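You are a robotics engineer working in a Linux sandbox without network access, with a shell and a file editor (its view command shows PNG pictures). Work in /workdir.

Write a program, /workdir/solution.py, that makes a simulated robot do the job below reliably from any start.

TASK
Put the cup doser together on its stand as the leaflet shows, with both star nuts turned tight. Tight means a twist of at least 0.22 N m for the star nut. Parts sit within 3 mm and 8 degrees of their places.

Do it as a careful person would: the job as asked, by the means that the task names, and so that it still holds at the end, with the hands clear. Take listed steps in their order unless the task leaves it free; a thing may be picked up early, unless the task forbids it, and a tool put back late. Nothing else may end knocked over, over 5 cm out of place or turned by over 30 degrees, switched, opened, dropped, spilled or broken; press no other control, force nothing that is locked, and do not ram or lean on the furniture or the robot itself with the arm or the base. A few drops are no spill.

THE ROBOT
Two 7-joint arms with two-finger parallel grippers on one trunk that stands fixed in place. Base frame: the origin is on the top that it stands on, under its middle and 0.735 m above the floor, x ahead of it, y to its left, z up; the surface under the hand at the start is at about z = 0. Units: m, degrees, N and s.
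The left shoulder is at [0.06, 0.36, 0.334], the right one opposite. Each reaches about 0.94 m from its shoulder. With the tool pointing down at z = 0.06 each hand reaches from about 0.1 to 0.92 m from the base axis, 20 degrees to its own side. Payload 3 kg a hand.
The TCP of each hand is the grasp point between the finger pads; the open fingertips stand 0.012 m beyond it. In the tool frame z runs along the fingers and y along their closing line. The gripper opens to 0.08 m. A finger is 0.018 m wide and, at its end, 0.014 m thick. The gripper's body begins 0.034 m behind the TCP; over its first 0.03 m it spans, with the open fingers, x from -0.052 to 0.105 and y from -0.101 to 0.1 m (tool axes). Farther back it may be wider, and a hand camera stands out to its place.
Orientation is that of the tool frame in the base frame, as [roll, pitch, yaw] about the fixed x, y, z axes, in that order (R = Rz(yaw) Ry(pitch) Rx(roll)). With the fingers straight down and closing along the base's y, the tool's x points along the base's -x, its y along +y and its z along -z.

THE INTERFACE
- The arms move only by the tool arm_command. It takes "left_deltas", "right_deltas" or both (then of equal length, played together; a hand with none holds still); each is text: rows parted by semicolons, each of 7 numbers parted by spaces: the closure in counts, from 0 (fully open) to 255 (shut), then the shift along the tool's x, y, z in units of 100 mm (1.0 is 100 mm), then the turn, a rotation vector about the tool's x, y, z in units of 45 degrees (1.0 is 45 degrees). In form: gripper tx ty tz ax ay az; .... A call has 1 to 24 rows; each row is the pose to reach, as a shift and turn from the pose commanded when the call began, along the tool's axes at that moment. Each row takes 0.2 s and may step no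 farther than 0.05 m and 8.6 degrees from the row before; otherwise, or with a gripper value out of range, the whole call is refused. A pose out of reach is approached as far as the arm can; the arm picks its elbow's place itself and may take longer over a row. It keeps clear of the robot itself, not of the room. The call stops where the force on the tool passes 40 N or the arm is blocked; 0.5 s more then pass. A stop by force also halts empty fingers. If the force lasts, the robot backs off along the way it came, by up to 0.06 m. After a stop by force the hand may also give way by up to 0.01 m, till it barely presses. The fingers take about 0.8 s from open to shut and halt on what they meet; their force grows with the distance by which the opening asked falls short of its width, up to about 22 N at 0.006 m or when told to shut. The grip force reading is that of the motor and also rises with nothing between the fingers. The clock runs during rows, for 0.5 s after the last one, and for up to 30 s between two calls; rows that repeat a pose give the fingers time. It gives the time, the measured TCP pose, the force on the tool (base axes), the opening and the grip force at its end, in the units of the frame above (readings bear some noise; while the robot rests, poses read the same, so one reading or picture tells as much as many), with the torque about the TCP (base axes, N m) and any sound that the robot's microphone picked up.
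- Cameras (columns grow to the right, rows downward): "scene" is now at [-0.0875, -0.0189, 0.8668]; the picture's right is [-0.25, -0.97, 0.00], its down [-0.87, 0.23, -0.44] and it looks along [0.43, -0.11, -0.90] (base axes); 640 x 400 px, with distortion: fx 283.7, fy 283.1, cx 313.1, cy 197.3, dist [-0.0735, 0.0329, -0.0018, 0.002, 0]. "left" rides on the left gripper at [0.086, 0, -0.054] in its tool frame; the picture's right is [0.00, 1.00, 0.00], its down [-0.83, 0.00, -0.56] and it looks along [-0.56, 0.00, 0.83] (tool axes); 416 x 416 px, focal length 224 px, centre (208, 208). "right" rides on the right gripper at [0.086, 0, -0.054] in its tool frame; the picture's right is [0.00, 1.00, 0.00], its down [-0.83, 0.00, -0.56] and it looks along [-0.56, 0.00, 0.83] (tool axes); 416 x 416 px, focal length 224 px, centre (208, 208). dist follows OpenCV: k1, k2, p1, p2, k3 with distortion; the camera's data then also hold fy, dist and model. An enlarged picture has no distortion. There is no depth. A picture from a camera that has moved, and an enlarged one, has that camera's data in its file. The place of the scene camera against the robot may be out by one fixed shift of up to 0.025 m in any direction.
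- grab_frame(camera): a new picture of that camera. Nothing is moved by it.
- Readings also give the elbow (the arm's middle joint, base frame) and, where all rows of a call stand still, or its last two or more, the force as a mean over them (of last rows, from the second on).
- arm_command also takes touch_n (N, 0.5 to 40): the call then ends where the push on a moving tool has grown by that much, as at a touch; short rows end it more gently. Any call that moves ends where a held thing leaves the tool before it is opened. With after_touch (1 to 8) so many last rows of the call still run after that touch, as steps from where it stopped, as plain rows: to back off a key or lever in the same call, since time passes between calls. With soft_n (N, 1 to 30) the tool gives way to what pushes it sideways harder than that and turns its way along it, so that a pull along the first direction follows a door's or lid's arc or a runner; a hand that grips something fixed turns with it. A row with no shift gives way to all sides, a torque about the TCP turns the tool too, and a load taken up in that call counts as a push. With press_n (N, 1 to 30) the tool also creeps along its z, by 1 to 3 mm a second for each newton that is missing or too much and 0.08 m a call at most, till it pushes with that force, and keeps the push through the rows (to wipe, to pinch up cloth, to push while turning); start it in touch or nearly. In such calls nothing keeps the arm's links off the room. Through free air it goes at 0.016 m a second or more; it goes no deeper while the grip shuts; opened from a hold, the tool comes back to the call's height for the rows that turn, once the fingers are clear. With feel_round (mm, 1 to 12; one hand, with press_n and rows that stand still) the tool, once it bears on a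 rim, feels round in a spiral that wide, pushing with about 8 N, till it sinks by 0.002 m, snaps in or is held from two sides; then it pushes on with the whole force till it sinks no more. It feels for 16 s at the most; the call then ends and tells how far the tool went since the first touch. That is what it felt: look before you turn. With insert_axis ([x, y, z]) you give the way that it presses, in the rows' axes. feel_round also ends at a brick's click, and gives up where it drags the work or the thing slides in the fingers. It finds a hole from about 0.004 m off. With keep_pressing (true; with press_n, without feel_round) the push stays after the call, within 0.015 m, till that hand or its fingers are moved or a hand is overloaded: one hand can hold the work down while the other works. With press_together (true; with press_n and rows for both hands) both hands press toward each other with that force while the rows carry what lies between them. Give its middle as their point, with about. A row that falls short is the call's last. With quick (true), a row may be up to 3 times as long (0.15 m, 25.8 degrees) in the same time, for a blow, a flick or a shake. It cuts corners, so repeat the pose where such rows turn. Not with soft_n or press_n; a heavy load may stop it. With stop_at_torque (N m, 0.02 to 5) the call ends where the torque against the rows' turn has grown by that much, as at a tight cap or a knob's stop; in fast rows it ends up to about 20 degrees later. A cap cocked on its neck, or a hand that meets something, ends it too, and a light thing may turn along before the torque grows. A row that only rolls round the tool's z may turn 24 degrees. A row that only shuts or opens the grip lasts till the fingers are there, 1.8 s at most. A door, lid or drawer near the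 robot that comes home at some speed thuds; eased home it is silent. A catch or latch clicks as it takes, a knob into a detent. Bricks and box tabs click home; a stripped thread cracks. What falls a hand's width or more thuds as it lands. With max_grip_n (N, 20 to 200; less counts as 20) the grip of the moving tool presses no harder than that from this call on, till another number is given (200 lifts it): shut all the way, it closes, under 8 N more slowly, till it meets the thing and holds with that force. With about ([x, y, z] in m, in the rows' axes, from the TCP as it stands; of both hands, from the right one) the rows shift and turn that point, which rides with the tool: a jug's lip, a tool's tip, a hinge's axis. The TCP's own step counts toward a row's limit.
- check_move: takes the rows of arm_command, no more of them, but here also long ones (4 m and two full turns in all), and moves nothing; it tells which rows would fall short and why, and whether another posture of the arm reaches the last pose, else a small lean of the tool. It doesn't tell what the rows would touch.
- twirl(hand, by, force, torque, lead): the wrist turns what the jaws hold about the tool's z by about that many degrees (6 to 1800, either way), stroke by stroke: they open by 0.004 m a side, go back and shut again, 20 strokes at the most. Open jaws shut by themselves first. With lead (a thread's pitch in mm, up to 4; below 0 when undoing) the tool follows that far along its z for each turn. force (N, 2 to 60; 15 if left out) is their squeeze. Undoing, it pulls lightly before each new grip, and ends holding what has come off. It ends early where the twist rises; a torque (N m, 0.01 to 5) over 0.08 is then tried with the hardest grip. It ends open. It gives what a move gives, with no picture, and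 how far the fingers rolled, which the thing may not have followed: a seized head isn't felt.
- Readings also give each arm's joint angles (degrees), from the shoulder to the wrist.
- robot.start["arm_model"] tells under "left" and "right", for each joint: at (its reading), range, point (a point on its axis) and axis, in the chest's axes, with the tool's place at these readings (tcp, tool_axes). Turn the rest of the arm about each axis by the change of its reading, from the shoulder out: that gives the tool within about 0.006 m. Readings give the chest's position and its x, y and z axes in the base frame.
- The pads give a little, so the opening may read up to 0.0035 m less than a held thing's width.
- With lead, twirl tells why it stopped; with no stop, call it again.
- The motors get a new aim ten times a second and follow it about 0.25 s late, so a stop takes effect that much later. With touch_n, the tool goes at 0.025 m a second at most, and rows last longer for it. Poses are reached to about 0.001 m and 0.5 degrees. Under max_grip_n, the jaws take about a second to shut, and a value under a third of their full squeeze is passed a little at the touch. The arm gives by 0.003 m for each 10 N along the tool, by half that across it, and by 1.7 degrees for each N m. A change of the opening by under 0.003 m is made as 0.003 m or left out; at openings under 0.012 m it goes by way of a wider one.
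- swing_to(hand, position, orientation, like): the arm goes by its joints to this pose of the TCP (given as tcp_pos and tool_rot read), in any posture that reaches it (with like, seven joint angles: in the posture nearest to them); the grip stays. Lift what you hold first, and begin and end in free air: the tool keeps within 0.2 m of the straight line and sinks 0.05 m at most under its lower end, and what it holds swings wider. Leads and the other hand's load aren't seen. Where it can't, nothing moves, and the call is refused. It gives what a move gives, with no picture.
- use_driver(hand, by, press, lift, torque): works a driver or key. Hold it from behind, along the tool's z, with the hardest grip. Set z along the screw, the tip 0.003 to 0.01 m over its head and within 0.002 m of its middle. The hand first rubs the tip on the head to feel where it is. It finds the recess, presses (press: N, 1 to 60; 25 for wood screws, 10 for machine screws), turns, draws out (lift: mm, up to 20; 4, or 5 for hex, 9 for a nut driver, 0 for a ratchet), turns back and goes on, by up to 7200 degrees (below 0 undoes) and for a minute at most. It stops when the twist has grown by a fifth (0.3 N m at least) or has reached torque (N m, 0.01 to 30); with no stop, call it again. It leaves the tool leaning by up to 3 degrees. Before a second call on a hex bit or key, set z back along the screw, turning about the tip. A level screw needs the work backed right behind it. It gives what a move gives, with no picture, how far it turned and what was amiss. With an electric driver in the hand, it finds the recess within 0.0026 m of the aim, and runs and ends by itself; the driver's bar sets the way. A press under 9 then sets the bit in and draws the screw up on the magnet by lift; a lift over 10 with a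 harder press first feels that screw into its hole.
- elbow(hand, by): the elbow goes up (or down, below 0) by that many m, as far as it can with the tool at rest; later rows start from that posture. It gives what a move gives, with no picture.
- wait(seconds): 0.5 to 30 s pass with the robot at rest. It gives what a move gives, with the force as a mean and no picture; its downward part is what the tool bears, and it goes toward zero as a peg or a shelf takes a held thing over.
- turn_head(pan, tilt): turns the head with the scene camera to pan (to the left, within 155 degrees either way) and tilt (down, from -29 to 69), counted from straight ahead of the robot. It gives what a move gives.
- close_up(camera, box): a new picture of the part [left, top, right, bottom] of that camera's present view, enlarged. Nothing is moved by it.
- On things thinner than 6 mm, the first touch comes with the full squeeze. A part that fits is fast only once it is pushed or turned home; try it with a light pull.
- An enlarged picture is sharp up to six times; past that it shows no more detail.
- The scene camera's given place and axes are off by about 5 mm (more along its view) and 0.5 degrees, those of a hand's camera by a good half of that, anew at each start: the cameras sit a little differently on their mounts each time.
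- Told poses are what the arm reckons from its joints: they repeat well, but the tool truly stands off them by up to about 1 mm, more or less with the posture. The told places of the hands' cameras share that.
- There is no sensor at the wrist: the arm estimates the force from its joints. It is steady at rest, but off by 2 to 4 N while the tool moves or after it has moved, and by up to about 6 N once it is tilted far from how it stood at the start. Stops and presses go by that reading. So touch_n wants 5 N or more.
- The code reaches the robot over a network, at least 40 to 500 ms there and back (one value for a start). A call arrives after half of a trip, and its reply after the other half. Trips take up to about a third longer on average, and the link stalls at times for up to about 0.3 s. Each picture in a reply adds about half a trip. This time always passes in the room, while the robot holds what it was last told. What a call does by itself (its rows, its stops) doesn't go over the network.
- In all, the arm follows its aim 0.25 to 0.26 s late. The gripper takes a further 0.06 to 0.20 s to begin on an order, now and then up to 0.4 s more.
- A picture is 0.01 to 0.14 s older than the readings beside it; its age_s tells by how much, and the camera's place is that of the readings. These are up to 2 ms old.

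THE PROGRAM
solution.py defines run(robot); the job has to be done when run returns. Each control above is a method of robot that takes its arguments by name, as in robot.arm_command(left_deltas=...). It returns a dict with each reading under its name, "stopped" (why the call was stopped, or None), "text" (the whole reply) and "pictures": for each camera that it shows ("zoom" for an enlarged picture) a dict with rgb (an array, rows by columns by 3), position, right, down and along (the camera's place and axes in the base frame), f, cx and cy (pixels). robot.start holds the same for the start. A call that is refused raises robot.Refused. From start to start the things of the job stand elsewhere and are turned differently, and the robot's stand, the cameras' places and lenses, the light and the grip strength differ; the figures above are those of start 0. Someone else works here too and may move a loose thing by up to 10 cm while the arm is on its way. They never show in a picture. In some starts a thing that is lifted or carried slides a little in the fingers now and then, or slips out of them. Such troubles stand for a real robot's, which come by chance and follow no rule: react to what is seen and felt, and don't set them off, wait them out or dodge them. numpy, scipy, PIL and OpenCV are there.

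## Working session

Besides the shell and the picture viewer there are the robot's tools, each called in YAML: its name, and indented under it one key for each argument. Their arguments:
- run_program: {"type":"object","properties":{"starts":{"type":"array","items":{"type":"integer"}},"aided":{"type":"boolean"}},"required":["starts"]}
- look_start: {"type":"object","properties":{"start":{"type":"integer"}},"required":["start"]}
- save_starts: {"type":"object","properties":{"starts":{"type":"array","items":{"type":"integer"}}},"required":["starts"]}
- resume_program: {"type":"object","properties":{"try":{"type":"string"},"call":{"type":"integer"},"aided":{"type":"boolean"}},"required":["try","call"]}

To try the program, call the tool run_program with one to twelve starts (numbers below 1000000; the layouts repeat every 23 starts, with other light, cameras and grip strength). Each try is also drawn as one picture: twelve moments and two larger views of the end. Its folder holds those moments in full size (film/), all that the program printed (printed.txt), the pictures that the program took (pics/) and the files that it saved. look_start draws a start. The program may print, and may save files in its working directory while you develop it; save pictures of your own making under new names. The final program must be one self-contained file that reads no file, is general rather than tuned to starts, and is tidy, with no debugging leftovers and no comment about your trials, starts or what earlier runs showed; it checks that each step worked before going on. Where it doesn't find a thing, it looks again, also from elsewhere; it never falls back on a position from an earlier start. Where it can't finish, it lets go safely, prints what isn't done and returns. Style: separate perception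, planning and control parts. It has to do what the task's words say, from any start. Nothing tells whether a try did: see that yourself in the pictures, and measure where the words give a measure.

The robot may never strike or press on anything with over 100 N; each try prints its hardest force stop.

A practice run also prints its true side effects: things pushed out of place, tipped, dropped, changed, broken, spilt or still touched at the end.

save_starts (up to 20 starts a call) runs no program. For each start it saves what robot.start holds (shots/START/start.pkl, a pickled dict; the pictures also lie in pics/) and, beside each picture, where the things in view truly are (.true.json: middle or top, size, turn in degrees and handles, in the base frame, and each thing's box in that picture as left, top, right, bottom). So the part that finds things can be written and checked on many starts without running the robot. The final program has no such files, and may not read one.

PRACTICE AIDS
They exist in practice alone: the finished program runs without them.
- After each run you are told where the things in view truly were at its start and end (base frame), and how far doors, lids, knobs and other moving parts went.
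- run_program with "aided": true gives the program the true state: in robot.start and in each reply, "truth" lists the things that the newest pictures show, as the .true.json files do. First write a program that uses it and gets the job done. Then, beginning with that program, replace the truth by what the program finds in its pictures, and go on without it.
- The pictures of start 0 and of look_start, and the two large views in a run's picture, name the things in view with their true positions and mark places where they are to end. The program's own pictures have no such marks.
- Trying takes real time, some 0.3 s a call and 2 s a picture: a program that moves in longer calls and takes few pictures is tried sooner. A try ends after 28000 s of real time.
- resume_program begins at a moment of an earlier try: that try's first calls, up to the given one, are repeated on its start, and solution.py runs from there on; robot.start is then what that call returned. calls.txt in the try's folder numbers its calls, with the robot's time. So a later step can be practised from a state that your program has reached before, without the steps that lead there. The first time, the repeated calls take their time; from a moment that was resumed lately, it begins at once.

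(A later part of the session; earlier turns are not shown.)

```bash
cd /workdir && cat src/p2_perception.py | head -c 29500
```

```text
# --------------------------------------------------------------------------------------
# Perception
# --------------------------------------------------------------------------------------

class Picture:
    """A picture without distortion, with its camera's pose in the base frame."""

    def __init__(self, rgb, pose, focal, centre):
        self.rgb, self.pose, self.focal, self.centre = rgb, pose, focal, np.array(centre)
        self.size = np.array(rgb.shape[1::-1])
        self.smooth = cv2.GaussianBlur(rgb.astype(np.float32), (0, 0), 0.8)
        dx, dy = (cv2.Sobel(self.smooth, cv2.CV_32F, *order, scale=1 / 8) for order in ((1, 0), (0, 1)))
        energy = (dx * dx + dy * dy).sum(2)
        self.noise = max(1.0, 1.5 * np.sqrt(np.median(energy)))
        # Edge direction as a doubled angle, so that the sign of the contrast does not matter.
        self.field = (((dx * dx - dy * dy).sum(2) + 2j * (dx * dy).sum(2))
                      / (energy + (2.5 * self.noise) ** 2)).astype(np.complex64)

    @classmethod
    def from_reply(cls, data):
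        axes = Rotation.from_matrix(np.c_[data['right'], data['down'], data['along']]).as_matrix()
        return cls(np.asarray(data['rgb']), make_pose(data['position'], axes), data['f'],
                   (data['cx'] - 0.5, data['cy'] - 0.5))

    @property
    def eye(self):
        return self.pose[:3, 3]

    def seen_from(self, pose):
        picture = copy.copy(self)
        picture.pose = pose
        return picture

    def reduced(self, point, pixel):
        """This picture, made coarser if a pixel covers less than `pixel` at the point."""
        scale = self.pixel_size(point) / pixel
        if scale > 0.8:
            return self
        rgb = cv2.resize(self.rgb, None, fx=scale, fy=scale, interpolation=cv2.INTER_AREA)
        return Picture(rgb, self.pose, self.focal * scale, (self.centre + 0.5) * scale - 0.5)

    def pixel_size(self, point):
        return max((point - self.eye) @ self.pose[:3, 2], 0.02) / self.focal

    def project(self, points):
        local = apply(inverse(self.pose), points)
        return self.centre + self.focal * local[..., :2] / np.maximum(local[..., 2:], 1e-3)

    def contains(self, pixels, border=2):
        return np.all((pixels > border) & (pixels < self.size - 1 - border), axis=-1)

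    def on_plane(self, pixel, z):
        """Where a pixel's ray meets a level plane."""
        ray = self.pose[:3, :3] @ np.r_[(pixel - self.centre) / self.focal, 1]
        return self.eye + ray * (z - self.eye[2]) / min(ray[2], -1e-3)

    def normals(self, points, directions):
        along = self.project(points + 0.1 * MM * directions) - self.project(points)
        return np.c_[along[:, 1], -along[:, 0]] / (np.hypot(*along.T)[:, None] + 1e-12)

    def unhidden(self, points, bodies, grow=0.5 * MM):
        free = self.contains(self.project(points))
        for body in bodies:
            if free.any():
                local = inverse(body.pose)
                free[free] = ~body.shape.hides(apply(local, points[free]), apply(local, self.eye), grow)
        return free

    def edges(self, body, others=()):
        """The edge points of a body that show, their directions, and their share of all that face the camera."""
        eye = apply(inverse(body.pose), self.eye)
        points, directions = body.shape.edges(eye)
        facing = ~body.shape.hides(points, eye, -0.3 * MM)
        points, directions = apply(body.pose, points[facing]), directions[facing] @ body.pose[:3, :3].T
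        free = self.unhidden(points, others)
        return points[free], directions[free], free.mean()

    def masks(self):
        """For each colour, how well each pixel has it. Glare may be brass or orange."""
        hue, saturation, value = cv2.split(cv2.cvtColor(self.smooth / 255, cv2.COLOR_RGB2HSV))
        green = (hue > 80) & (hue < 185) & (saturation > 0.12) & (value > 0.15)
        level, tint = (np.median(value[green]), np.median(saturation[green])) if green.mean() > 0.02 else (0.5, 0.25)
        strong = (saturation > 0.4) & (value > 0.12)
        dark = (value < 0.62 * level) & ~(strong & ~green)
        glare = 0.4 * ((value > 0.97) & (saturation < 0.45) & ~green)
        masks = {'red': strong & ((hue < 12) | (hue > 340)), 'blue': (saturation > 0.3) & (hue > 195) & (hue < 250),
                 'orange': np.maximum(strong & (hue >= 10) & (hue < 35), glare),
                 'brass': np.maximum(strong & (hue >= 33) & (hue < 75), glare),
                 'green': green, 'dark': dark, 'grey': dark | (saturation < 0.65 * tint),
                 'pale': (saturation < 0.25) & (value > 0.6 * level) & ~(green & (value < 1.2 * level))}
        return {colour: mask.astype(np.float32) for colour, mask in masks.items()}

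    def silhouette(self, body):
        region = np.zeros(self.rgb.shape[:2], np.uint8)
        for block in body.shape.blocks:
            pixels = np.clip(self.project(apply(body.pose, block.surface)), -4000, 4000)
            cv2.fillConvexPoly(region, cv2.convexHull(np.round(pixels).astype(np.int32)), 1)
        return region > 0

    def colour_share(self, body, colour=None):
        """How much of the area that a part covers has its colour, or another one."""
        region = self.silhouette(body)
        return self.masks[colour or body.kind.colour][region].mean() if region.any() else 0.0

    def contrast(self, body, colour):
        """How much more of a colour there is where a body stands than around it."""
        gaps = cv2.distanceTransform(np.uint8(~self.silhouette(body)), cv2.DIST_L2, 3) * self.pixel_size(body.middle)
        around = (gaps > 1.5 * MM) & (gaps < 7 * MM)
        return self.colour_share(body, colour) - self.masks[colour][around].mean() if around.any() else 0.0


def sample(image, pixels):
    pixels = pixels.astype(np.float32)
    return cv2.remap(image, pixels[..., 0], pixels[..., 1], cv2.INTER_LINEAR, borderMode=cv2.BORDER_REPLICATE)


def edge_offsets(picture, pixels, normals, reach):
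    """Offsets and strengths of the colour steps that lie across each edge point, within `reach` pixels."""
    steps = np.arange(-reach - 1, reach + 1.01, 0.5)
    across = pixels[:, None] + normals[:, None] * steps[:, None]
    along = np.c_[-normals[:, 1], normals[:, 0]][:, None]
    rows = [sample(picture.smooth, across + k * along) for k in (-1, 0, 1)]
    profile = sum(rows) / 3
    slope = np.linalg.norm(profile[:, 2:] - profile[:, :-2], axis=2)
    drift = np.linalg.norm(rows[2] - rows[0], axis=2)[:, 2:-2] / 2
    before, here, after = slope[:, :-2], slope[:, 1:-1], slope[:, 2:]
    peak = (here >= before) & (here > after) & (here > 1.2 * picture.noise) & (drift < 0.6 * here)
    offsets = steps[2:-2] + 0.25 * (before - after) / np.minimum(before - 2 * here + after, -1e-6)
    return np.where(peak, offsets, 0), peak * here ** 2 / (here ** 2 + (3 * picture.noise) ** 2)


@dataclass
class Match:
    picture: Picture
    body: Body
    support: float    # how well the picture's edges bear out the model's, from 0 to 1
    shown: float      # the share of the model's edges that is in view

    def colour(self):
        return self.picture.colour_share(self.body)

    @property
    def outlined(self):
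        return self.shown > 0.3 and self.support > 0.72 - 0.3 * self.shown

    def stands_out(self):
        """Whether a steel part, whose edges may be faint, shows as a grey patch on the table."""
        return (self.body.kind.steel and self.body.lowest < 6 * MM and self.shown > 0.6 and self.support > 0.24
                and self.picture.contrast(self.body, 'grey') > 0.25)

    @property
    def likely(self):
        """Good enough for a part that is expected there."""
        return self.outlined and (self.body.kind.steel or self.colour > 0.4 * self.body.kind.share) or self.stands_out

    @property
    def sure(self):
        return self.outlined and self.colour > self.body.kind.share or lying(self.body.pose) and self.stands_out

    @property
    def merit(self):
        return self.support * min(1, 0.4 + self.shown) + 0.3 * min(self.colour, 0.5)


@dataclass
class Play:
    """How far a pose may be from the one expected: along and about the given axes, at a pivot."""
    along: tuple
    about: tuple
    axes: np.ndarray = None
    pivot: np.ndarray = None


def fit(picture, body, play, others=(), expected=None, reach=2 * MM):
    """Moves a body, within its play about the expected pose, until its edges lie on the picture's."""
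    expected = body.pose if expected is None else expected
    axes = np.eye(3) if play.axes is None else play.axes
    pivot = apply(inverse(expected), apply(expected, body.shape.middle) if play.pivot is None else play.pivot)
    # The last unknown is the model's scale, as blur makes outlines look a little larger or smaller.
    stiffness = 1 / np.r_[play.along, play.about, 0.1 * MM / body.shape.radius] ** 2
    pixel = picture.pixel_size(body.middle)
    tolerance, noise = max(0.9, 0.35 * MM / pixel), max(1.0, 0.4 * MM / pixel)
    pose, scale, support, shown = body.pose, 0.0, 0.0, 0.0
    for width in (max(2.5, reach / pixel), max(2.5, reach / pixel / 2), max(2, 2 * tolerance)):
        points, directions, shown = picture.edges(body.moved(pose), others)
        if len(points) < 12:
            return Match(picture, body.moved(pose), 0.0, 0.0)
        local, normals = apply(inverse(pose), points) - pivot, picture.normals(points, directions)
        origin = picture.project(apply(pose, pivot + local * (1 + scale)))
        offsets, strengths = edge_offsets(picture, origin, normals, width)
        for window in np.geomspace(width, max(tolerance, width / 3), 4):
            centre = apply(pose, pivot)
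            arms = local @ pose[:3, :3].T * (1 + scale)
            pixels = picture.project(centre + arms)
            gaps = offsets - ((pixels - origin) * normals).sum(1)[:, None]
            weights = strengths / (1 + (gaps / window) ** 2) ** 2
            nearest = np.arange(len(gaps)), weights.argmax(1)
            gaps, weights = gaps[nearest], weights[nearest]
            depth = (centre + arms - picture.eye) @ picture.pose[:3, 2]
            gradient = (np.c_[picture.focal * normals, -((pixels - picture.centre) * normals).sum(1)]
                        @ picture.pose[:3, :3].T / depth[:, None])
            jacobian = np.c_[gradient @ axes, np.radians(np.cross(arms, gradient)) @ axes, (gradient * arms).sum(1)]
            error = np.r_[(centre - apply(expected, pivot)) @ axes, rotation_vector(pose @ inverse(expected)) @ axes, scale]
            weighted = jacobian.T * weights / noise ** 2
            step = np.linalg.solve(weighted @ jacobian + np.diag(stiffness), weighted @ gaps - stiffness * error)
            pose = make_pose(centre + axes @ step[:3], spin(axes @ step[3:6])) @ shift(*-centre) @ pose
            scale += step[6]
        support = (strengths * np.exp(-0.5 * ((offsets - (jacobian @ step + ((pixels - origin) * normals).sum(1))[:, None])
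                                              / tolerance) ** 2)).max(1).mean()
    return Match(picture, body.moved(pose), support, shown)


def sweep(picture, body, reach, others=()):
    """Slides a body's edges over the picture by up to `reach` pixels; gives the score of each shift."""
    points, directions, _ = picture.edges(body, others)
    scores = np.zeros((2 * reach + 1,) * 2, np.float32)
    if len(points) < 12:
        return scores
    chosen = np.linspace(0, len(points) - 1, min(len(points), 110)).astype(int)
    points, normals = points[chosen], picture.normals(points[chosen], directions[chosen])
    field = np.pad(picture.field, reach)
    for (u, v), wanted in zip(np.round(picture.project(points)).astype(int), (normals @ [1, -1j]) ** 2):
        scores += (field[v:v + 2 * reach + 1, u:u + 2 * reach + 1] * np.complex64(wanted)).real
    return scores / len(points)


def best_shifts(picture, body, reach, least, others=()):
    """The level shifts of a body at which its edges match best, as (score, body) pairs."""
    scores = sweep(picture, body, reach, others)
    peaks = np.argwhere((scores >= cv2.dilate(scores, np.ones((9, 9)))) & (scores > least))
    middle = body.middle
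    return [(scores[v, u], body.moved(shift(*picture.on_plane(picture.project(middle) + (u - reach, v - reach), middle[2])
                                            - middle) @ body.pose)) for v, u in peaks]


ON_TABLE = Play((0.02, 0.02, 1.5 * MM), (0.3, 0.3, 20))
UNDER_HAND = Play((0.02, 0.02, 0.5 * MM), (0.2, 0.2, 20))


def rest_poses(kind, tilt, level):
    """The poses on a level, above the origin, in which a part with that tilt looks different."""
    repeats = 1 if tilt % 180 else kind.symmetry
    yaws = np.arange(0, 360 / repeats, np.degrees(3.5 * MM / kind.shape.radius)) if repeats else [0]
    return [shift(z=level) @ resting(kind, yaw, tilt) for yaw in yaws]


def in_reach(place, slack):
    return -0.08 - slack < place[0] < 0.8 + slack and abs(place[1]) < 1.1 + slack


def search(picture, kind, rests, wanted=in_reach, others=(), cell=0.07, play=ON_TABLE):
    """Looks all over a picture for a kind of thing in any of its rest poses, at places that are `wanted`."""
    reach = max(8, int(cell * picture.focal))
    faint = kind.steel and lying(rests[0]) and part_at(kind, rests[0]).lowest < 6 * MM
    colour, least = ('grey', 0.2) if faint else (kind.colour, 0.27)
    sums = cv2.integral(picture.masks[colour])
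    found = []
    for pixel in itertools.product(*(np.arange(reach, size + reach, 2 * reach) for size in picture.size)):
        pixel = np.minimum(pixel, picture.size - reach)
        place = picture.on_plane(pixel, apply(rests[0], kind.shape.middle)[2])
        extent = kind.shape.radius / picture.pixel_size(place)
        (u0, v0), (u1, v1) = np.clip([pixel - reach - extent / 2, pixel + reach + extent / 2], 0, picture.size).astype(int)
        coloured = sums[v1, u1] - sums[v0, u1] - sums[v1, u0] + sums[v0, u0]
        if coloured < 0.08 * extent ** 2 or not wanted(place, 1.5 * cell * np.linalg.norm(place - picture.eye)):
            continue
        for rest in rests:
            middle = apply(rest, kind.shape.middle)
            body = part_at(kind, shift(*picture.on_plane(pixel, middle[2]) - middle) @ rest)
            found += best_shifts(picture, body, reach, least)
    matches, tried = [], []
    for _, body in sorted(found, key=lambda pair: -pair[0]):
        crowded = sum(np.linalg.norm(body.middle - middle) < kind.shape.radius / 2 for middle in tried) >= 3
        if not crowded and wanted(body.middle, 0) and picture.colour_share(body, colour) > 0.7 * kind.share:
            tried.append(body.middle)
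            matches.append(fit(picture, body, play, others))
    return [match for match in matches if match.sure]


def overlap(a, b):
    """Whether two bodies claim the same room."""
    distance = np.linalg.norm(a.middle - b.middle)
    if distance > a.shape.radius + b.shape.radius:
        return False
    return distance < min(a.shape.radius, b.shape.radius) / 2 or any(
        one.shape.distance(apply(inverse(one.pose), np.vstack([other.surface, other.middle])), 0) < -3 * MM
        for one, other in ((a, b), (b, a)))


def explained(match, body):
    """Whether a match claims the room of a body, or much of the same part of the picture."""
    if np.linalg.norm(match.body.middle - body.middle) > 0.1 + body.shape.radius:
        return False
    return overlap(match.body, body) or match.picture.silhouette(body)[match.picture.silhouette(match.body)].mean() > 0.4


def best_apart(matches, taken=()):
    """Keeps, of the matches that exclude each other, the one that is best borne out."""
    kept = []
    for match in sorted(matches, key=lambda match: -match.merit):
        if not (any(overlap(match.body, body) for body in taken) or any(explained(match, other.body) for other in kept)):
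            kept.append(match)
    return kept


def find_parts(pictures, others, sought, supports):
    """Looks for kinds of parts, each with a tilt, on supports, each a level with a test for the places on it."""
    return best_apart([match for picture in pictures for kind, tilt in sought for level, wanted in supports
                       for match in search(picture, kind, rest_poses(kind, tilt, level), wanted, others)], others)


def locate(picture, body, play, others=(), reach=0.015, poses=None):
    """Finds a body that is expected within `reach` of its pose, or of one of several poses."""
    coarse = picture.reduced(body.middle, 0.6 * MM)
    pixels = int(reach / coarse.pixel_size(body.middle)) + 1
    shifts = [pair for pose in poses or [body.pose] for pair in best_shifts(coarse, body.moved(pose), pixels, 0.1, others)]
    starts = [body] + [start for _, start in sorted(shifts, key=lambda pair: -pair[0])[:12 if poses else 3]
                       if not close(start.pose, body.pose, 1.5 * MM, 0.5)]
    return max((fit(picture, start, play, others) for start in starts), key=lambda match: match.support)


def find_stand(overview):
    """Finds the stand by its round pad, then by the whole of it."""
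    pads = best_apart(search(overview, Kind('pad', Shape(STAND.blocks[1]), 'pale', 0.4), [np.eye(4)]))
    matches = []
    for pad in pads[:6]:
        turned = [Body(STAND, shift(*pad.body.pose[:3, 3]) @ turn(z=angle)) for angle in range(0, 360, 3)]
        best = max(turned, key=lambda body: sweep(overview, body, 1).max())
        matches.append(fit(overview, best, Play((0.02, 0.02, 0.01), (0.3, 0.3, 20))))
    return max((match for match in matches if match.support > 0.45), key=lambda match: match.support, default=None)


def find_sides(overview, stand):
    """Where the table's top ends, to the right and to the left of the stand."""
    sides = []
    for sign in (-1, 1):
        ys = stand.pose[1, 3] + sign * np.arange(0.35, 1.0, 0.005)
        grid = np.stack(np.broadcast_arrays(np.arange(0.15, 0.7, 0.01), ys[:, None], 0), -1)
        beyond = sample(overview.masks['green'], overview.project(grid)).mean(1) < 0.15
        sides.append(ys[beyond.argmax() if beyond.any() else -1])
    return np.array(sides)


def find_far_edge(overview, stand, sides):
    """Where the table's top ends beyond the stand: at the sharpest change of colour that runs across it."""
    xs = stand.pose[0, 3] + np.arange(0.25, 0.5, 0.005)
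    grid = np.stack(np.broadcast_arrays(xs[:, None], np.linspace(*sides, 100), 0), -1)
    colours = sample(overview.smooth, overview.project(grid))
    return xs[1 + np.quantile(np.linalg.norm(colours[2:] - colours[:-2], axis=2), 0.4, axis=1).argmax()]


def still_there(part, pictures, others):
    """Whether a part is seen where it was, or that place is hidden."""
    picture = min(pictures, key=lambda picture: np.abs(picture.project(part.middle) / picture.size - 0.5).max())
    match = fit(picture, part, UNDER_HAND, others)
    return match.likely or match.shown <= 0.3 or picture.colour_share(part, 'green') < 0.1


def find_leaflets(overview):
    rests = [turn(z=angle) @ LEAFLET_SLOPE for angle in range(-40, 41, 4)]
    matches = search(overview, Kind('leaflet', LEAFLET, 'pale', 0.7), rests, play=Play((0.05, 0.05, 0.005), (1, 1, 20)))
    return [match.body for match in best_apart(matches) if match.support > 0.5]


def calibrate(views, stand):
    """From matches of the stand seen from several sides: how the camera sits on its mount, and the stand's pose."""
    samples = []
    for view in views:
        points, directions, _ = view.picture.edges(view.body)
        samples.append((view.picture, apply(inverse(view.body.pose), points), view.picture.project(points),
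                        view.picture.normals(points, directions)))

    def unpack(x):
        return (make_pose(x[:3] * MM, spin(x[3:6])),
                make_pose(stand.pose[:3, 3] * (1, 1, 0) + x[6:9] * MM, spin(x[9:12]) @ spin([0, 0, heading(stand.pose)])))

    def residuals(x):
        mount, pose = unpack(x)
        gaps = [((picture.project(apply(picture.pose @ inverse(picture.pose @ mount) @ pose, points)) - pixels)
                 * normals).sum(1) for picture, points, pixels, normals in samples]
        return np.concatenate(gaps + [x / (3, 3, 4, 0.4, 0.4, 0.4, 50, 50, 0.05, 0.03, 0.03, 20)])

    mount, pose = unpack(least_squares(residuals, np.zeros(12)).x)
    return mount, stand.moved(pose)


class Workplace:
    """What is known of the table: the stand with what is fitted on it, the loose parts and the leaflets."""

    def __init__(self):
        self.stand = None
        self.sides = ()         # where the table ends, to the right and to the left
        self.far_edge = 0.0
        self.leaflets, self.loose = [], []
        self.unsure = set()     # loose parts that may lie otherwise than they seemed to
        self.fitted = {}        # seat: its part's pose in the stand's frame
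        self.questioned = None  # a seat in which its part was not seen
        self.upset = False      # whether parts may have fallen over, or onto the stand
        self.stale = True       # whether a part has got to an unknown place

    def base(self, seat, fitted=None):
        """The body that a seat belongs to."""
        return next((part_at(seat.on, self.stand.pose @ pose) for other, pose in (fitted or self.fitted).items()
                     if other.kind is seat.on), self.stand)

    def place(self, seat, fitted=None):
        return self.base(seat, fitted).pose @ seat.pose

    def fill(self, seat, twist=0):
        self.fitted[seat] = inverse(self.stand.pose) @ self.place(seat) @ turn(z=twist)

    def fitted_before(self, seat):
        """What will have been fitted when a seat's turn comes."""
        fitted = dict(self.fitted)
        for other in SEATS[:SEATS.index(seat)]:
            fitted.setdefault(other, inverse(self.stand.pose) @ self.place(other, fitted))
        return fitted

    def fixtures(self, fitted=None):
        if self.stand is None:
            return [Body(TRUNK, np.eye(4))]
        return [Body(TRUNK, np.eye(4)), self.stand, *self.leaflets,
                *(part_at(seat.kind, self.stand.pose @ pose) for seat, pose in (fitted or self.fitted).items())]

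    def bodies(self, without=None, fitted=None):
        return [body for body in self.fixtures(fitted) + self.loose
                if without is None or body.shape is not without.shape or apart(body.pose, without.pose)[0] > 5 * MM]

    def props(self):
        return [Body(LEAFLET_PROP, leaflet.pose @ inverse(LEAFLET_SLOPE)) for leaflet in self.leaflets]

    def space(self, without=None, fitted=None):
        beside = [Body(BESIDE, shift(0.4, y) @ turn(z=yaw)) for y, yaw in zip(self.sides, (-90, 90))]
        return Space(self.bodies(without, fitted) + self.props() + beside)

    def on_table(self, place, slack):
        margin = min(place[1] - self.sides[0], self.sides[1] - place[1], self.far_edge - place[0])
        return in_reach(place, slack) and margin > 0.025 - slack

    def supports(self):
        """The levels on which a part can lie, each with a test for the places on it: table, plate and top disc."""
        def test_for(block):
            return lambda place, slack: block.outline.distance(apply(inverse(self.stand.pose), [place]))[0] < slack

        plate, pad = STAND.blocks[:2]
        top = max([pad.top] + [pose[2, 3] + seat.kind.shape.blocks[0].top for seat, pose in self.fitted.items()
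                               if seat.kind in (CUP_DISC, LINER_DISC)])
        return [(0.0, self.on_table), (plate.top, test_for(plate)), (top, test_for(pad))]

    def needed(self, kind):
        return sum(seat.kind is kind and (seat not in self.fitted or seat is self.questioned) for seat in SEATS)

    def missing(self):
        return [kind for kind in KINDS if sum(part.kind is kind for part in self.loose) < self.needed(kind)]

    def discover(self, pictures, hiding=()):
        """Yields the parts that show in the pictures, the plainest first, for as long as their kind is missing."""
        kinds = set(self.missing())
        if kinds & LOOK_ALIKES:
            kinds.update(filter(self.needed, LOOK_ALIKES))
        yield from self.candidates(pictures, hiding, [(kind, 0) for kind in KINDS if kind in kinds], self.supports()[:1])
        if self.upset:
            sought = [(kind, tilt) for kind in self.missing() for tilt in (0, *kind.tumbles)]
            yield from self.candidates(pictures, hiding, sought, self.supports())

    def candidates(self, pictures, hiding, sought, supports):
        for match in find_parts(pictures, [*self.bodies(), *self.props(), *hiding], sought, supports):
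            if match.body.kind in self.missing():
                level = min((level for level, _ in supports), key=lambda level: abs(level - match.body.lowest))
                yield at_rest(match.body, level)

    def add(self, part, unsure):
        self.loose.append(part)
        if unsure and part.kind.tumbles:
            self.unsure.add(part)

    def sight(self, picture, part, hiding, reach):
        """Looks for a loose part near its place. Gives it as it is seen, or None."""
        others = self.bodies(part) + hiding
        match = locate(picture, part, UNDER_HAND, others, reach)
        if part in self.unsure:
            rests = [over(part, pose).pose for tilt in (0, *part.kind.tumbles)
                     for pose in rest_poses(part.kind, tilt, part.lowest)]
            rival = locate(picture, part, UNDER_HAND, others, max(reach, 0.01), rests)
            match = rival if rival.support > match.support + 0.05 else match
        return at_rest(match.body, part.lowest) if match.likely else None

    def take_sighting(self, seat, seen):
        """Brings the stand in line with where the body that a seat belongs to was seen."""
        turned = turn(z=heading(inverse(self.base(seat).pose) @ seen.pose))
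        self.stand = self.stand.moved(shift(*(seen.pose - self.base(seat).pose)[:2, 3]) @ self.stand.pose
                                      @ (np.eye(4) if seat.on else turned))
        for other, pose in self.fitted.items():
            if seat.on and seat.on in (other.kind, other.on):
                self.fitted[other] = turned @ pose
```

```bash
cd /workdir && cat src/p3_planning.py | head -c 29900
```

```text
# --------------------------------------------------------------------------------------
# Planning
# --------------------------------------------------------------------------------------

CAMERA = np.array([0.086, 0, -0.054])       # a hand's camera and its line of sight, in the tool frame
SIGHT = np.array([-0.5624, 0, 0.8269])
FINGERTIP = 12 * MM                         # beyond the TCP
RELEASE = 3 * MM                            # how far each finger opens to let go
FIRST_TURN = 240                            # of a nut, before the fingers let go of it
AWKWARD = 18                                # a cost from which a better way is worth looking for
PARKED = np.array([-90, 5, 0, 95, 0, 80, 0.0])


def about_z(angles):
    cos, sin, zero = np.cos(angles), np.sin(angles), np.zeros_like(angles)
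    return np.stack([cos, -sin, zero, sin, cos, zero, zero, zero, zero + 1], -1).reshape(*np.shape(angles), 3, 3)


def about_y(angles):
    cos, sin, zero = np.cos(angles), np.sin(angles), np.zeros_like(angles)
    return np.stack([cos, zero, sin, zero, zero + 1, zero, -sin, zero, cos], -1).reshape(*np.shape(angles), 3, 3)


def pointing_down(yaw, tilt=0.0):
    """A tool orientation. With no yaw its camera is on the robot's side; tilt lowers the camera."""
    return turn(z=yaw) @ turn(y=180 - tilt)


class Chain:
    """The kinematics of one arm; the left arm mirrors the right one."""
    LOW = np.array([-164, -99, -164, 6, -164, -33, -209.0])
    HIGH = np.array([164, 99, 164, 174, 164, 179, 119.0])
    UPPER_ARM, FOREARM, HAND = np.array([[0.0825, 0, 0.316], [-0.0825, 0, 0.384], [-0.088, 0, 0.207]])

    def __init__(self, side):
        mirror = 1 if side == 'right' else -1
        self.shoulder = np.array([0.06, -0.36 * mirror, 0.334])
        self.signs = np.array([mirror, 1] * 3 + [mirror])

    def forward(self, joints):
        """The tool's pose, and points along the middle of the arm."""
        q = np.radians(joints * self.signs)
        upper = about_z(q[0]) @ about_y(q[1]) @ about_z(q[2])
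        fore = upper @ about_y(q[3])
        hand = fore @ about_z(q[4]) @ about_y(q[5])
        elbow = self.shoulder + upper @ self.UPPER_ARM
        wrist = elbow + fore @ self.FOREARM
        links = np.vstack([elbow, np.linspace(elbow + fore[:, 0] * self.FOREARM[0], wrist, 6)])
        return make_pose(wrist + hand @ self.HAND, hand @ about_z(q[6])), links

    def postures(self, pose):
        """Joint angles that reach a pose clear of the mast, for many angles of the last joint."""
        q7 = np.radians(np.arange(self.LOW[6], self.HIGH[6], 1.5)) * self.signs[6]
        hand = pose[:3, :3] @ about_z(-q7)
        reach = pose[:3, 3] - hand @ self.HAND - self.shoulder
        a, b = np.linalg.norm(self.UPPER_ARM), np.linalg.norm(self.FOREARM)
        bend = np.arcsin(self.UPPER_ARM[0] / a) - np.arcsin(self.FOREARM[0] / b)
        local = np.einsum('nji,nj->ni', hand, reach)
        found = []
        with np.errstate(invalid='ignore'):
            q4 = np.arccos(((reach ** 2).sum(1) - a * a - b * b) / (2 * a * b)) + bend
            fore = self.UPPER_ARM @ about_y(q4) + self.FOREARM
            spread = np.arccos(fore[:, 2] / np.hypot(local[:, 0], local[:, 2]))
            for q6 in np.arctan2(-local[:, 0], local[:, 2]) + [spread, -spread]:
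                turned = np.einsum('nij,nj->ni', about_y(q6), local)
                q5 = np.arctan2(fore[:, 1], fore[:, 0]) - np.arctan2(turned[:, 1], turned[:, 0])
                upper = hand @ about_y(-q6) @ about_z(-q5) @ about_y(-q4)
                forearm = self.shoulder + np.linspace(upper @ self.UPPER_ARM, reach, 7)
                clear = np.hypot(forearm[..., 0] - mast_x(forearm[..., 2]), forearm[..., 1]).min(0) > 0.125
                found += [np.c_[np.arctan2(k * upper[:, 1, 2], k * upper[:, 0, 2]), k * np.arccos(upper[:, 2, 2]),
                                np.arctan2(k * upper[:, 2, 1], -k * upper[:, 2, 0]), q4, q5, q6, q7][clear]
                          for k in (1, -1)]
            joints = np.degrees(np.vstack(found)) * self.signs
            joints[:, :6] = (joints[:, :6] + 180) % 360 - 180
            return joints[(self.slack(joints) > 2) & (np.abs(joints[:, [2, 4]]).max(1) < 100)]

    def swing(self, start, end, step=0.04, angle=7.5):
        """The tool's poses after the start of a swing by the joints, easing in and out."""
        poses = [self.forward(joints)[0] for joints in np.linspace(start, end, 25)]
        rows = np.cumsum([0] + [max(np.divide(apart(a, b), (step, angle))) + 1e-6 for a, b in zip(poses, poses[1:])])
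        speeds = np.r_[0.3, 0.65, np.ones(max(0, int(np.ceil(rows[-1] - 1.9)))), 0.65, 0.3]
        shares = np.interp(np.cumsum(speeds) / speeds.sum() * rows[-1], rows, np.linspace(0, 1, 25))
        return [self.forward(start + share * (end - start))[0] for share in shares]

    def slack(self, joints):
        return np.minimum(joints - self.LOW, self.HIGH - joints).min(-1)

    @staticmethod
    def swivel(joints):
        """How far the plane of the arm leans from the vertical."""
        return np.degrees(np.arcsin(np.sin(np.radians(joints[..., 1:3])).prod(-1)))

    def strain(self, joints):
        """How awkward a posture is: near a joint's limit, twisted or stretched."""
        return (0.3 * np.maximum(15 - self.slack(joints), 0) + 0.1 * np.maximum(55 - joints[..., 3], 0)
                + 0.8 * np.maximum(np.abs(self.swivel(joints)) - 22, 0)
                + np.abs(joints - (0, 0, 0, 0, 0, 0, -45)) @ (0.006, 0, 0.02, 0, 0.02, 0, 0.006))

    def posture(self, pose, near=None):
        """The least awkward posture that reaches a pose, or one near to a given posture."""
        options = self.postures(pose)
        if not len(options):
            return None
        cost = self.strain(options) + (0 if near is None else 0.1 * np.linalg.norm(options - near, axis=1))
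        return options[cost.argmin()]

    def follow(self, poses):
        """Postures for poses in a row, with no jump between them."""
        joints = []
        for pose in poses:
            posture = self.posture(pose, *joints[-1:])
            if posture is None or (joints and self.jump(joints[-1], posture) > 45):
                return None
            joints.append(posture)
        return np.array(joints)

    @staticmethod
    def jump(a, b):
        """The greatest turn of the upper arm, or of a joint beyond it, between two postures."""
        upper = Rotation.from_euler('ZYZ', [a[:3], b[:3]], degrees=True)
        return max(np.degrees((upper[0].inv() * upper[1]).magnitude()), *np.abs(b - a)[3:])


class Space:
    """The table and everything on it that an arm has to keep clear of."""

    def __init__(self, bodies):
        self.tree = cKDTree(np.vstack([body.surface for body in bodies]))

    def gap(self, body, limit=0.015):
        near = self.tree.data[self.tree.query_ball_point(body.middle, body.shape.radius + limit)]
        return body.shape.distance(apply(inverse(body.pose), near), limit)

    def tool_gap(self, tool, riders, limit=0.015):
        """The least gap around the bodies that ride with the tool, which are given in its frame."""
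        return min(self.gap(rider.moved(tool @ rider.pose), limit) for rider in riders)

    def arm_gap(self, chain, joints):
        """The least gap around an arm's links, also to the shoulder of the other arm as it is parked."""
        tool, links = chain.forward(joints)
        hand = apply(tool, [(0, 0.07, -0.09), (0, -0.07, -0.09), (0, 0, -0.16), (0, 0, -0.22), (0, 0, -0.28)])
        offsets = np.vstack([links, hand]) - chain.shoulder * (1, -1, 1)
        offsets[:, 0] -= np.clip(offsets[:, 0], -0.105, 0.105)
        return min(self.tree.query(links)[0].min() - 0.075, links[:, 2].min() - 0.08,
                   (np.linalg.norm(offsets, axis=1) - np.repeat([0.16, 0.126], [len(links), len(hand)])).min())


def hand_at(opening, pose=np.eye(4)):
    return Body(hand_shape(round(opening, 3)), pose)


@dataclass
class Approach:
    """A straight way in through `poses`, begun in `posture`."""
    side: str
    poses: list
    posture: np.ndarray
    cost: float


def approach(side, space, poses, cost=0.0):
    chain = Chain(side)
    joints = chain.follow(poses) if cost < np.inf else None
    if joints is None or min(space.arm_gap(chain, posture) for posture in joints) < 0:
        return None
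    return Approach(side, poses, joints[0], cost + chain.strain(joints).max())


def cheapest(options):
    return min((option for option in options if option), key=lambda option: option.cost, default=None)


def tightness(gap):
    """The cost of passing something at a small gap."""
    return 25 * (max(0.0, 1 - gap / 0.015)) ** 2


def way_gap(space, poses, riders):
    """The least gap on the way through poses, tried from its far end, where it is tightest."""
    way = poses[:1] + [pose for a, b in zip(poses, poses[1:]) for pose in between(a, b, 0.03, 15)]
    gap = np.inf
    for pose in reversed(way):
        gap = min(gap, space.tool_gap(pose, riders))
        if gap < 0:
            break
    return gap


def clearance(chain, space, joints, riders):
    tool = chain.forward(joints)[0]
    lowest = min(rider.moved(tool @ rider.pose).lowest for rider in riders)
    return min(space.tool_gap(tool, riders, 0.03), space.arm_gap(chain, joints) + 0.02, lowest - 0.01)


def detours(a, halfway, b):
    """Lists of poses to go by between two others, each with how far along the way it lies; the shortest first."""
    straight = make_pose((a[:3, 3] + b[:3, 3]) / 2, halfway[:3, :3])
    yield []
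    for rise in (0.03, 0.07, 0.12, 0.2):
        up = shift(z=rise)
        first, last = (0, up @ a), (1, up @ b)
        middles = [(0.5, up @ halfway), (0.5, up @ straight)]
        yield from ([middles[0]], [middles[1]], [first], [last], [first, last], [first, middles[1], last])
        for angle in range(0, 360, 60):
            aside = shift(*0.1 * unit(angle), rise)
            yield from ([(0.5, aside @ straight)], [(0, aside @ a)], [(1, aside @ b)], [first, (0.5, aside @ straight), last])


def route(chain, space, start, end, riders):
    """The postures to swing through from one posture to another, over or around whatever is in the way."""
    ends = [(chain.forward(joints)[0], clearance(chain, space, joints, riders) - 3 * MM) for joints in (start, end)]

    def clear(first, second, margin):
        count = int(np.abs(second - first) @ (0.6, 0.6, 0.4, 0.5, 0.25, 0.25, 0.12) / 1.3) + 2
        for share in sorted(np.linspace(0, 1, count), key=lambda share: abs(share - 0.5)):
            joints = first + share * (second - first)
            tool = chain.forward(joints)[0]
            needed = min(margin, *(gap + 0.12 * apart(tool, pose)[0] for pose, gap in ends))
            if clearance(chain, space, joints, riders) < needed:
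                return False
        return True

    for margin in (0.025, 0.012):
        for detour in detours(ends[0][0], chain.forward((start + end) / 2)[0], ends[1][0]):
            stops = [start, *(chain.posture(pose, start + share * (end - start)) for share, pose in detour), end]
            if all(stop is not None for stop in stops) and all(clear(*pair, margin) for pair in zip(stops, stops[1:])):
                return stops[1:]
    return None


def hidden_share(points, tool, bodies):
    """How much of the points the bodies hide from the camera of a tool at that pose."""
    eye = apply(tool, CAMERA)
    return np.any([body.shape.hides(apply(inverse(body.pose), points), apply(inverse(body.pose), eye), 0)
                   for body in bodies], axis=0).mean()


def viewpoints(space, point, distance, bodies):
    """The clear poses from which a hand's camera sees the table around a point, with their costs."""
    around = point + at_height(0.06 * unit(np.arange(0, 360, 45)), 0)
    found = []
    for yaw, tilt in itertools.product(range(0, 360, 30), (-20, 0, 15)):
        tool = pointing_down(yaw, tilt)
        tool = shift(*point - apply(tool, CAMERA + distance * SIGHT)) @ tool
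        if space.tool_gap(tool, [hand_at(0.08)], 0.04) > 0.035:
            found.append((10 * hidden_share(around, tool, bodies) + 0.03 * abs(tilt + 15), tool))
    return found


@dataclass
class Grip:
    """A way to take a part: the poses above it, just over it and around it."""
    poses: list
    width: float
    opening: float
    cost: float


def holds(part, makeshift):
    """Where the fingers can close on a part: a point on a face, the way into it, the hand's yaws and the width."""
    kind, tipped, axis = part.kind, lean(part.pose), part.pose[:3, 2]
    bottom, top = apply(part.pose, [(0, 0, 0), (0, 0, kind.shape.height)])
    around = range(0, 360, 30 if kind is NUT else 10 if makeshift else 15)
    if tipped < 135:
        yield top, -axis, (0, 180) if tipped > 45 or kind is SCRAPER else around, kind.width
    if tipped > 45:
        yield bottom, axis, (0, 180) if tipped < 135 else around, 2 * kind.shape.blocks[0].outline.radius
    if lying(part.pose):
        yield part.middle + (0, 0, 2 * MM), np.array([0, 0, -1]), (90, 270), kind.shape.height
    if kind is SCRAPER and makeshift:
        yield from ((top + x * MM * part.pose[:3, 0], -axis, (0, 180), 14 * MM) for x in (-30, -55))
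        yield from ((top + y * MM * part.pose[:3, 1], -axis, (90, 270), kind.width) for y in (-18.2, 18.2))


def grip_at(part, space, point, inward, attitude, width):
    """The roomiest clear grip on a point of a part; `attitude` turns the tool and shifts it aside."""
    tipped, tilt = lean(part.pose), 180 - lean(attitude)
    for play, overlap, cost in ((7 * MM, part.kind.overlap, 0), (4 * MM, part.kind.overlap, 4), (4 * MM, 5.5 * MM, 8)):
        opening = min(width + 2 * play, 0.08)
        tool, hand = shift(*point + inward * overlap / 2) @ attitude @ shift(z=overlap / 2 - FINGERTIP), hand_at(opening)
        tool = shift(z=max(0, 2 * MM - hand.moved(tool).lowest)) @ tool
        x, _, z = apply(inverse(tool), point + inward * 3.5 * MM)
        if abs(x) > 7.5 * MM or z > FINGERTIP - 0.5 * MM or space.tool_gap(tool, [hand]) < 3 * MM:
            continue
        near = tool @ shift(z=-overlap - 0.012 - 0.0003 * tilt - 0.012 * lying(part.pose))
        above = near @ shift(z=-max(0.05, 0.115 - near[2, 3]))
        gap = way_gap(space, [above, near, tool], [hand])
        if gap > 3 * MM and hand.shape.distance(apply(inverse(tool), part.surface), 1) > 1.5 * MM:
            if tipped > 45:
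                cost += unrest(part.kind, standing(part.moved(inverse(tool) @ part.pose), width))
            return Grip([above, near, tool], width, opening, cost + tightness(gap))
    return None


def grips(part, space, slant=None):
    """The clear ways to take a part from above. With a slant they are makeshifts, for putting it down elsewhere."""
    tilt, aside = slant or (0, 0)
    found = []
    for number, (point, inward, yaws, width) in enumerate(holds(part, makeshift=slant is not None)):
        for yaw in yaws:
            attitude = pointing_down(bearing(part.pose) + yaw, tilt) @ shift(aside * MM)
            grip = grip_at(part, space, point, inward, attitude, width)
            if grip:
                grip.cost += 2 * number + slant_cost((tilt, aside))
                found.append(grip)
    return found


def slant_cost(slant):
    return 0.1 * abs(slant[0]) + abs(slant[1])


# Tilts of the tool, each with a shift along its x axis in millimetres; the best first.
SLANTS = sorted(itertools.product((0, -10, 10, -17, 17, -24, 24, -32, 30, -42), (0, -5.5, 5.5)), key=slant_cost)


def held_squarely(load):
    """Whether a part sits upright in the middle of the fingers."""
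    top = apply(load.pose, (0, 0, load.shape.height))
    return lean(load.pose) > 168 and np.hypot(*top[:2]) < 8 * MM and top[2] < FINGERTIP - 3 * MM


def unrest(kind, pose):
    """The cost of letting go of a part in a pose: for how it will lie, and for how far it has to topple."""
    tilt = nearest_rest(kind, pose)
    toppling = abs(lean(pose) - tilt)
    return 0.5 * tilt + 0.4 * toppling + 5 * max(0, toppling - 16)


def standing(load, width):
    """The pose, as near to upright as the hand allows, in which its load can be left on the table."""
    hand = hand_at(width + 0.014, inverse(load.pose))
    needed = np.degrees(np.arctan2(-load.pose[0, 2], -load.pose[2, 2]))
    options = []
    for tilt in np.arange(-66, 66, 3) + needed % 3:
        pose = grounded(load.kind, pointing_down(0, tilt) @ load.pose)
        depth = max(0, 1.5 * MM - hand.moved(pose @ hand.pose).lowest)
        options.append((unrest(load.kind, pose) + 0.05 * abs(tilt) + 1e5 * depth, pose))
    pose = min(options, key=lambda option: option[0])[1]
    return shift(*-pose[:2, 3]) @ pose


def fittings(seat, place, space, held):
    """The clear ways to bring a part, held at `held` in the tool's frame, to its place.

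    Each is a cost and the tool's poses above the stand, at the mouth of the seat, and as far down as the hand can go;
    for a nut, those of its first turn follow.
    """
    kind = seat.kind
    hand = hand_at(kind.width + 2 * RELEASE)
    found = []
    for yaw in headings_alike(kind):
        seated = place @ turn(z=yaw) @ inverse(held)
        for short in np.arange(0, seat.depth - 0.012, 0.002):
            gap = space.tool_gap(shift(z=short) @ seated, [hand])
            if gap > 2.5 * MM:
                poses = [shift(z=z) @ seated for z in (0.145 - place[2, 3], seat.depth + 3 * MM, short)]
                if kind is NUT:
                    poses += [poses[1] @ turn(z=angle) for angle in range(30, FIRST_TURN + 1, 30)]
                gap = way_gap(space, poses, [hand])
                if gap > 2.5 * MM:
                    found.append((tightness(gap) + 1000 * short, poses))
                break
    return found


def headings_alike(kind):
    return np.arange(0, 360, 360 / kind.symmetry if kind.symmetry and kind is not NUT else 15)


@dataclass
class Pick:
    part: Body
    grip: Grip
    way: Approach
    onward: float = 0.0     # the cost of fitting the part with this grip

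    @property
    def cost(self):
        return self.way.cost + self.onward

    @property
    def held(self):
        return inverse(self.grip.poses[-1]) @ self.part.pose


class Planner:
    """Chooses arms, grips and places."""

    def __init__(self, workplace, arms):
        self.workplace, self.arms = workplace, arms
        self.dead_ends = []     # arms, and poses that they failed to get to

    def effort(self, arm, pose):
        """What it costs to get an arm to a pose."""
        if any(other is arm and close(pose, failed, 0.012, 12) for other, failed in self.dead_ends):
            return np.inf
        distance, angle = apart(arm.pose, pose)
        return 4 if arm.parked else min(2.0, 40 * distance + angle / 10) + 2 * distance

    def view(self, point, distance):
        """A pose from which a hand's camera sees the table around a point."""
        space = self.workplace.space()
        options = viewpoints(space, point, distance, self.workplace.bodies())
        return cheapest(approach(arm.side, space, [tool], cost + self.effort(arm, tool))
                        for arm in self.arms.values() for cost, tool in options)

    def calibration(self, arm):
        """Poses that roll a hand half round above the stand, with a swerve toward the post."""
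        stand, space = self.workplace.stand.pose, self.workplace.space()
        rolls = np.arange(0, 181, 30)
        places = apply(stand, at_height(np.outer(np.sin(np.radians(rolls)), (0.07, 0)), 0.19))
        options = []
        for first, offset in itertools.product(range(0, 360, 30), ((0, 0, 0), (0.03, 0.06, 0), (0.03, -0.06, 0))):
            poses = [shift(*place + offset) @ pointing_down(first + roll) for place, roll in zip(places, rolls)]
            options.append(approach(arm.side, space, poses, 30 * np.linalg.norm(offset) + self.effort(arm, poses[0])))
        return cheapest(options)

    def picks(self, part, arm, space, options):
        ways = [(grip, approach(arm.side, space, grip.poses, grip.cost + self.effort(arm, grip.poses[0])))
                for grip in options]
        return sorted((Pick(part, grip, way) for grip, way in ways if way), key=lambda pick: pick.cost)

    def fitting(self, arm, seat, held, space, fitted=None):
        place = self.workplace.place(seat, fitted)
        mouth = apply(place, at_height(0.014 * unit(np.arange(0, 360, 30)), seat.depth + 2 * MM))
        bodies = self.workplace.fixtures(fitted)[1:]
        return cheapest(approach(arm.side, space, poses, cost + 8 * hidden_share(mouth, poses[1], bodies)
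                                 + self.effort(arm, poses[0])) for cost, poses in fittings(seat, place, space, held))

    def direct_pick(self, part, seat, fitted=None):
        """A pick from which the same arm can bring the part to its seat."""
        space = self.workplace.space(part, fitted)
        options, best = grips(part, space) if lean(part.pose) < 45 else [], None
        for arm in self.arms.values():
            for pick in self.picks(part, arm, space, options)[:2]:
                fitting = self.fitting(arm, seat, pick.held, space, fitted)
                if fitting:
                    pick.onward = fitting.cost
                    best = cheapest([best, pick])
                    break
        return best

    def any_pick(self, part):
        """A pick that will at least do for standing the part elsewhere."""
        space, best = self.workplace.space(part), None
        for slant in SLANTS:
            if best and best.cost < slant_cost(slant) + 7:
                break
            options = grips(part, space, slant)
            best = cheapest([best, *(pick for arm in self.arms.values() for pick in self.picks(part, arm, space, options))])
        return best

    def set_down(self, arm, seat):
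        """A way to put the arm's load on a free spot, if possible one from which it can be brought to its seat later."""
        workplace, kind = self.workplace, arm.load.kind
        fitted = workplace.fitted_before(seat)
        space = workplace.space(fitted=fitted)
        spots = list(itertools.product(np.arange(0.15, 0.65, 0.03), np.arange(*workplace.sides + (0.09, -0.09), 0.03)))
        room = space.tree.query(at_height(spots, 0.015))[0] - kind.shape.high[1]
        costs = (np.hypot(*(spots - workplace.stand.pose[:2, 3]).T) + 0.5 * np.hypot(*(spots - arm.pose[:2, 3]).T)
                 - 4 * np.minimum(room, 0.06))
        hand, left = hand_at(arm.width + 0.014), standing(arm.load, arm.width)
        upright = nearest_rest(kind, left) == 0
        fallbacks = []
        for index in [index for index in np.argsort(costs) if room[index] > 0.025]:
            options = []
            for yaw in range(0, 360, 30):
                tool = shift(*spots[index]) @ turn(z=yaw) @ left @ inverse(arm.load.pose)
                poses = [shift(z=0.09) @ tool, shift(z=0.006) @ tool, tool]
                gap = way_gap(space, poses, [hand, arm.load])
                if gap > 0.008:
                    options.append(approach(arm.side, space, poses, tightness(gap) + self.effort(arm, poses[0])))
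            ways = sorted(filter(None, options), key=lambda way: way.cost)
            for way in ways[:1 if upright and kind is not SCRAPER else 4]:
                part = at_rest(arm.load.moved(way.poses[-1] @ arm.load.pose))
                pick = self.direct_pick(part, seat, fitted) if upright else self.any_pick(part)
                if pick and max(way.cost, pick.way.cost) < AWKWARD:
                    return way
                fallbacks.append((way.cost + (pick.cost if pick else 1000), way))
            if len(fallbacks) > 40:
                break
        return min(fallbacks, key=lambda pair: pair[0])[1] if fallbacks else None
```

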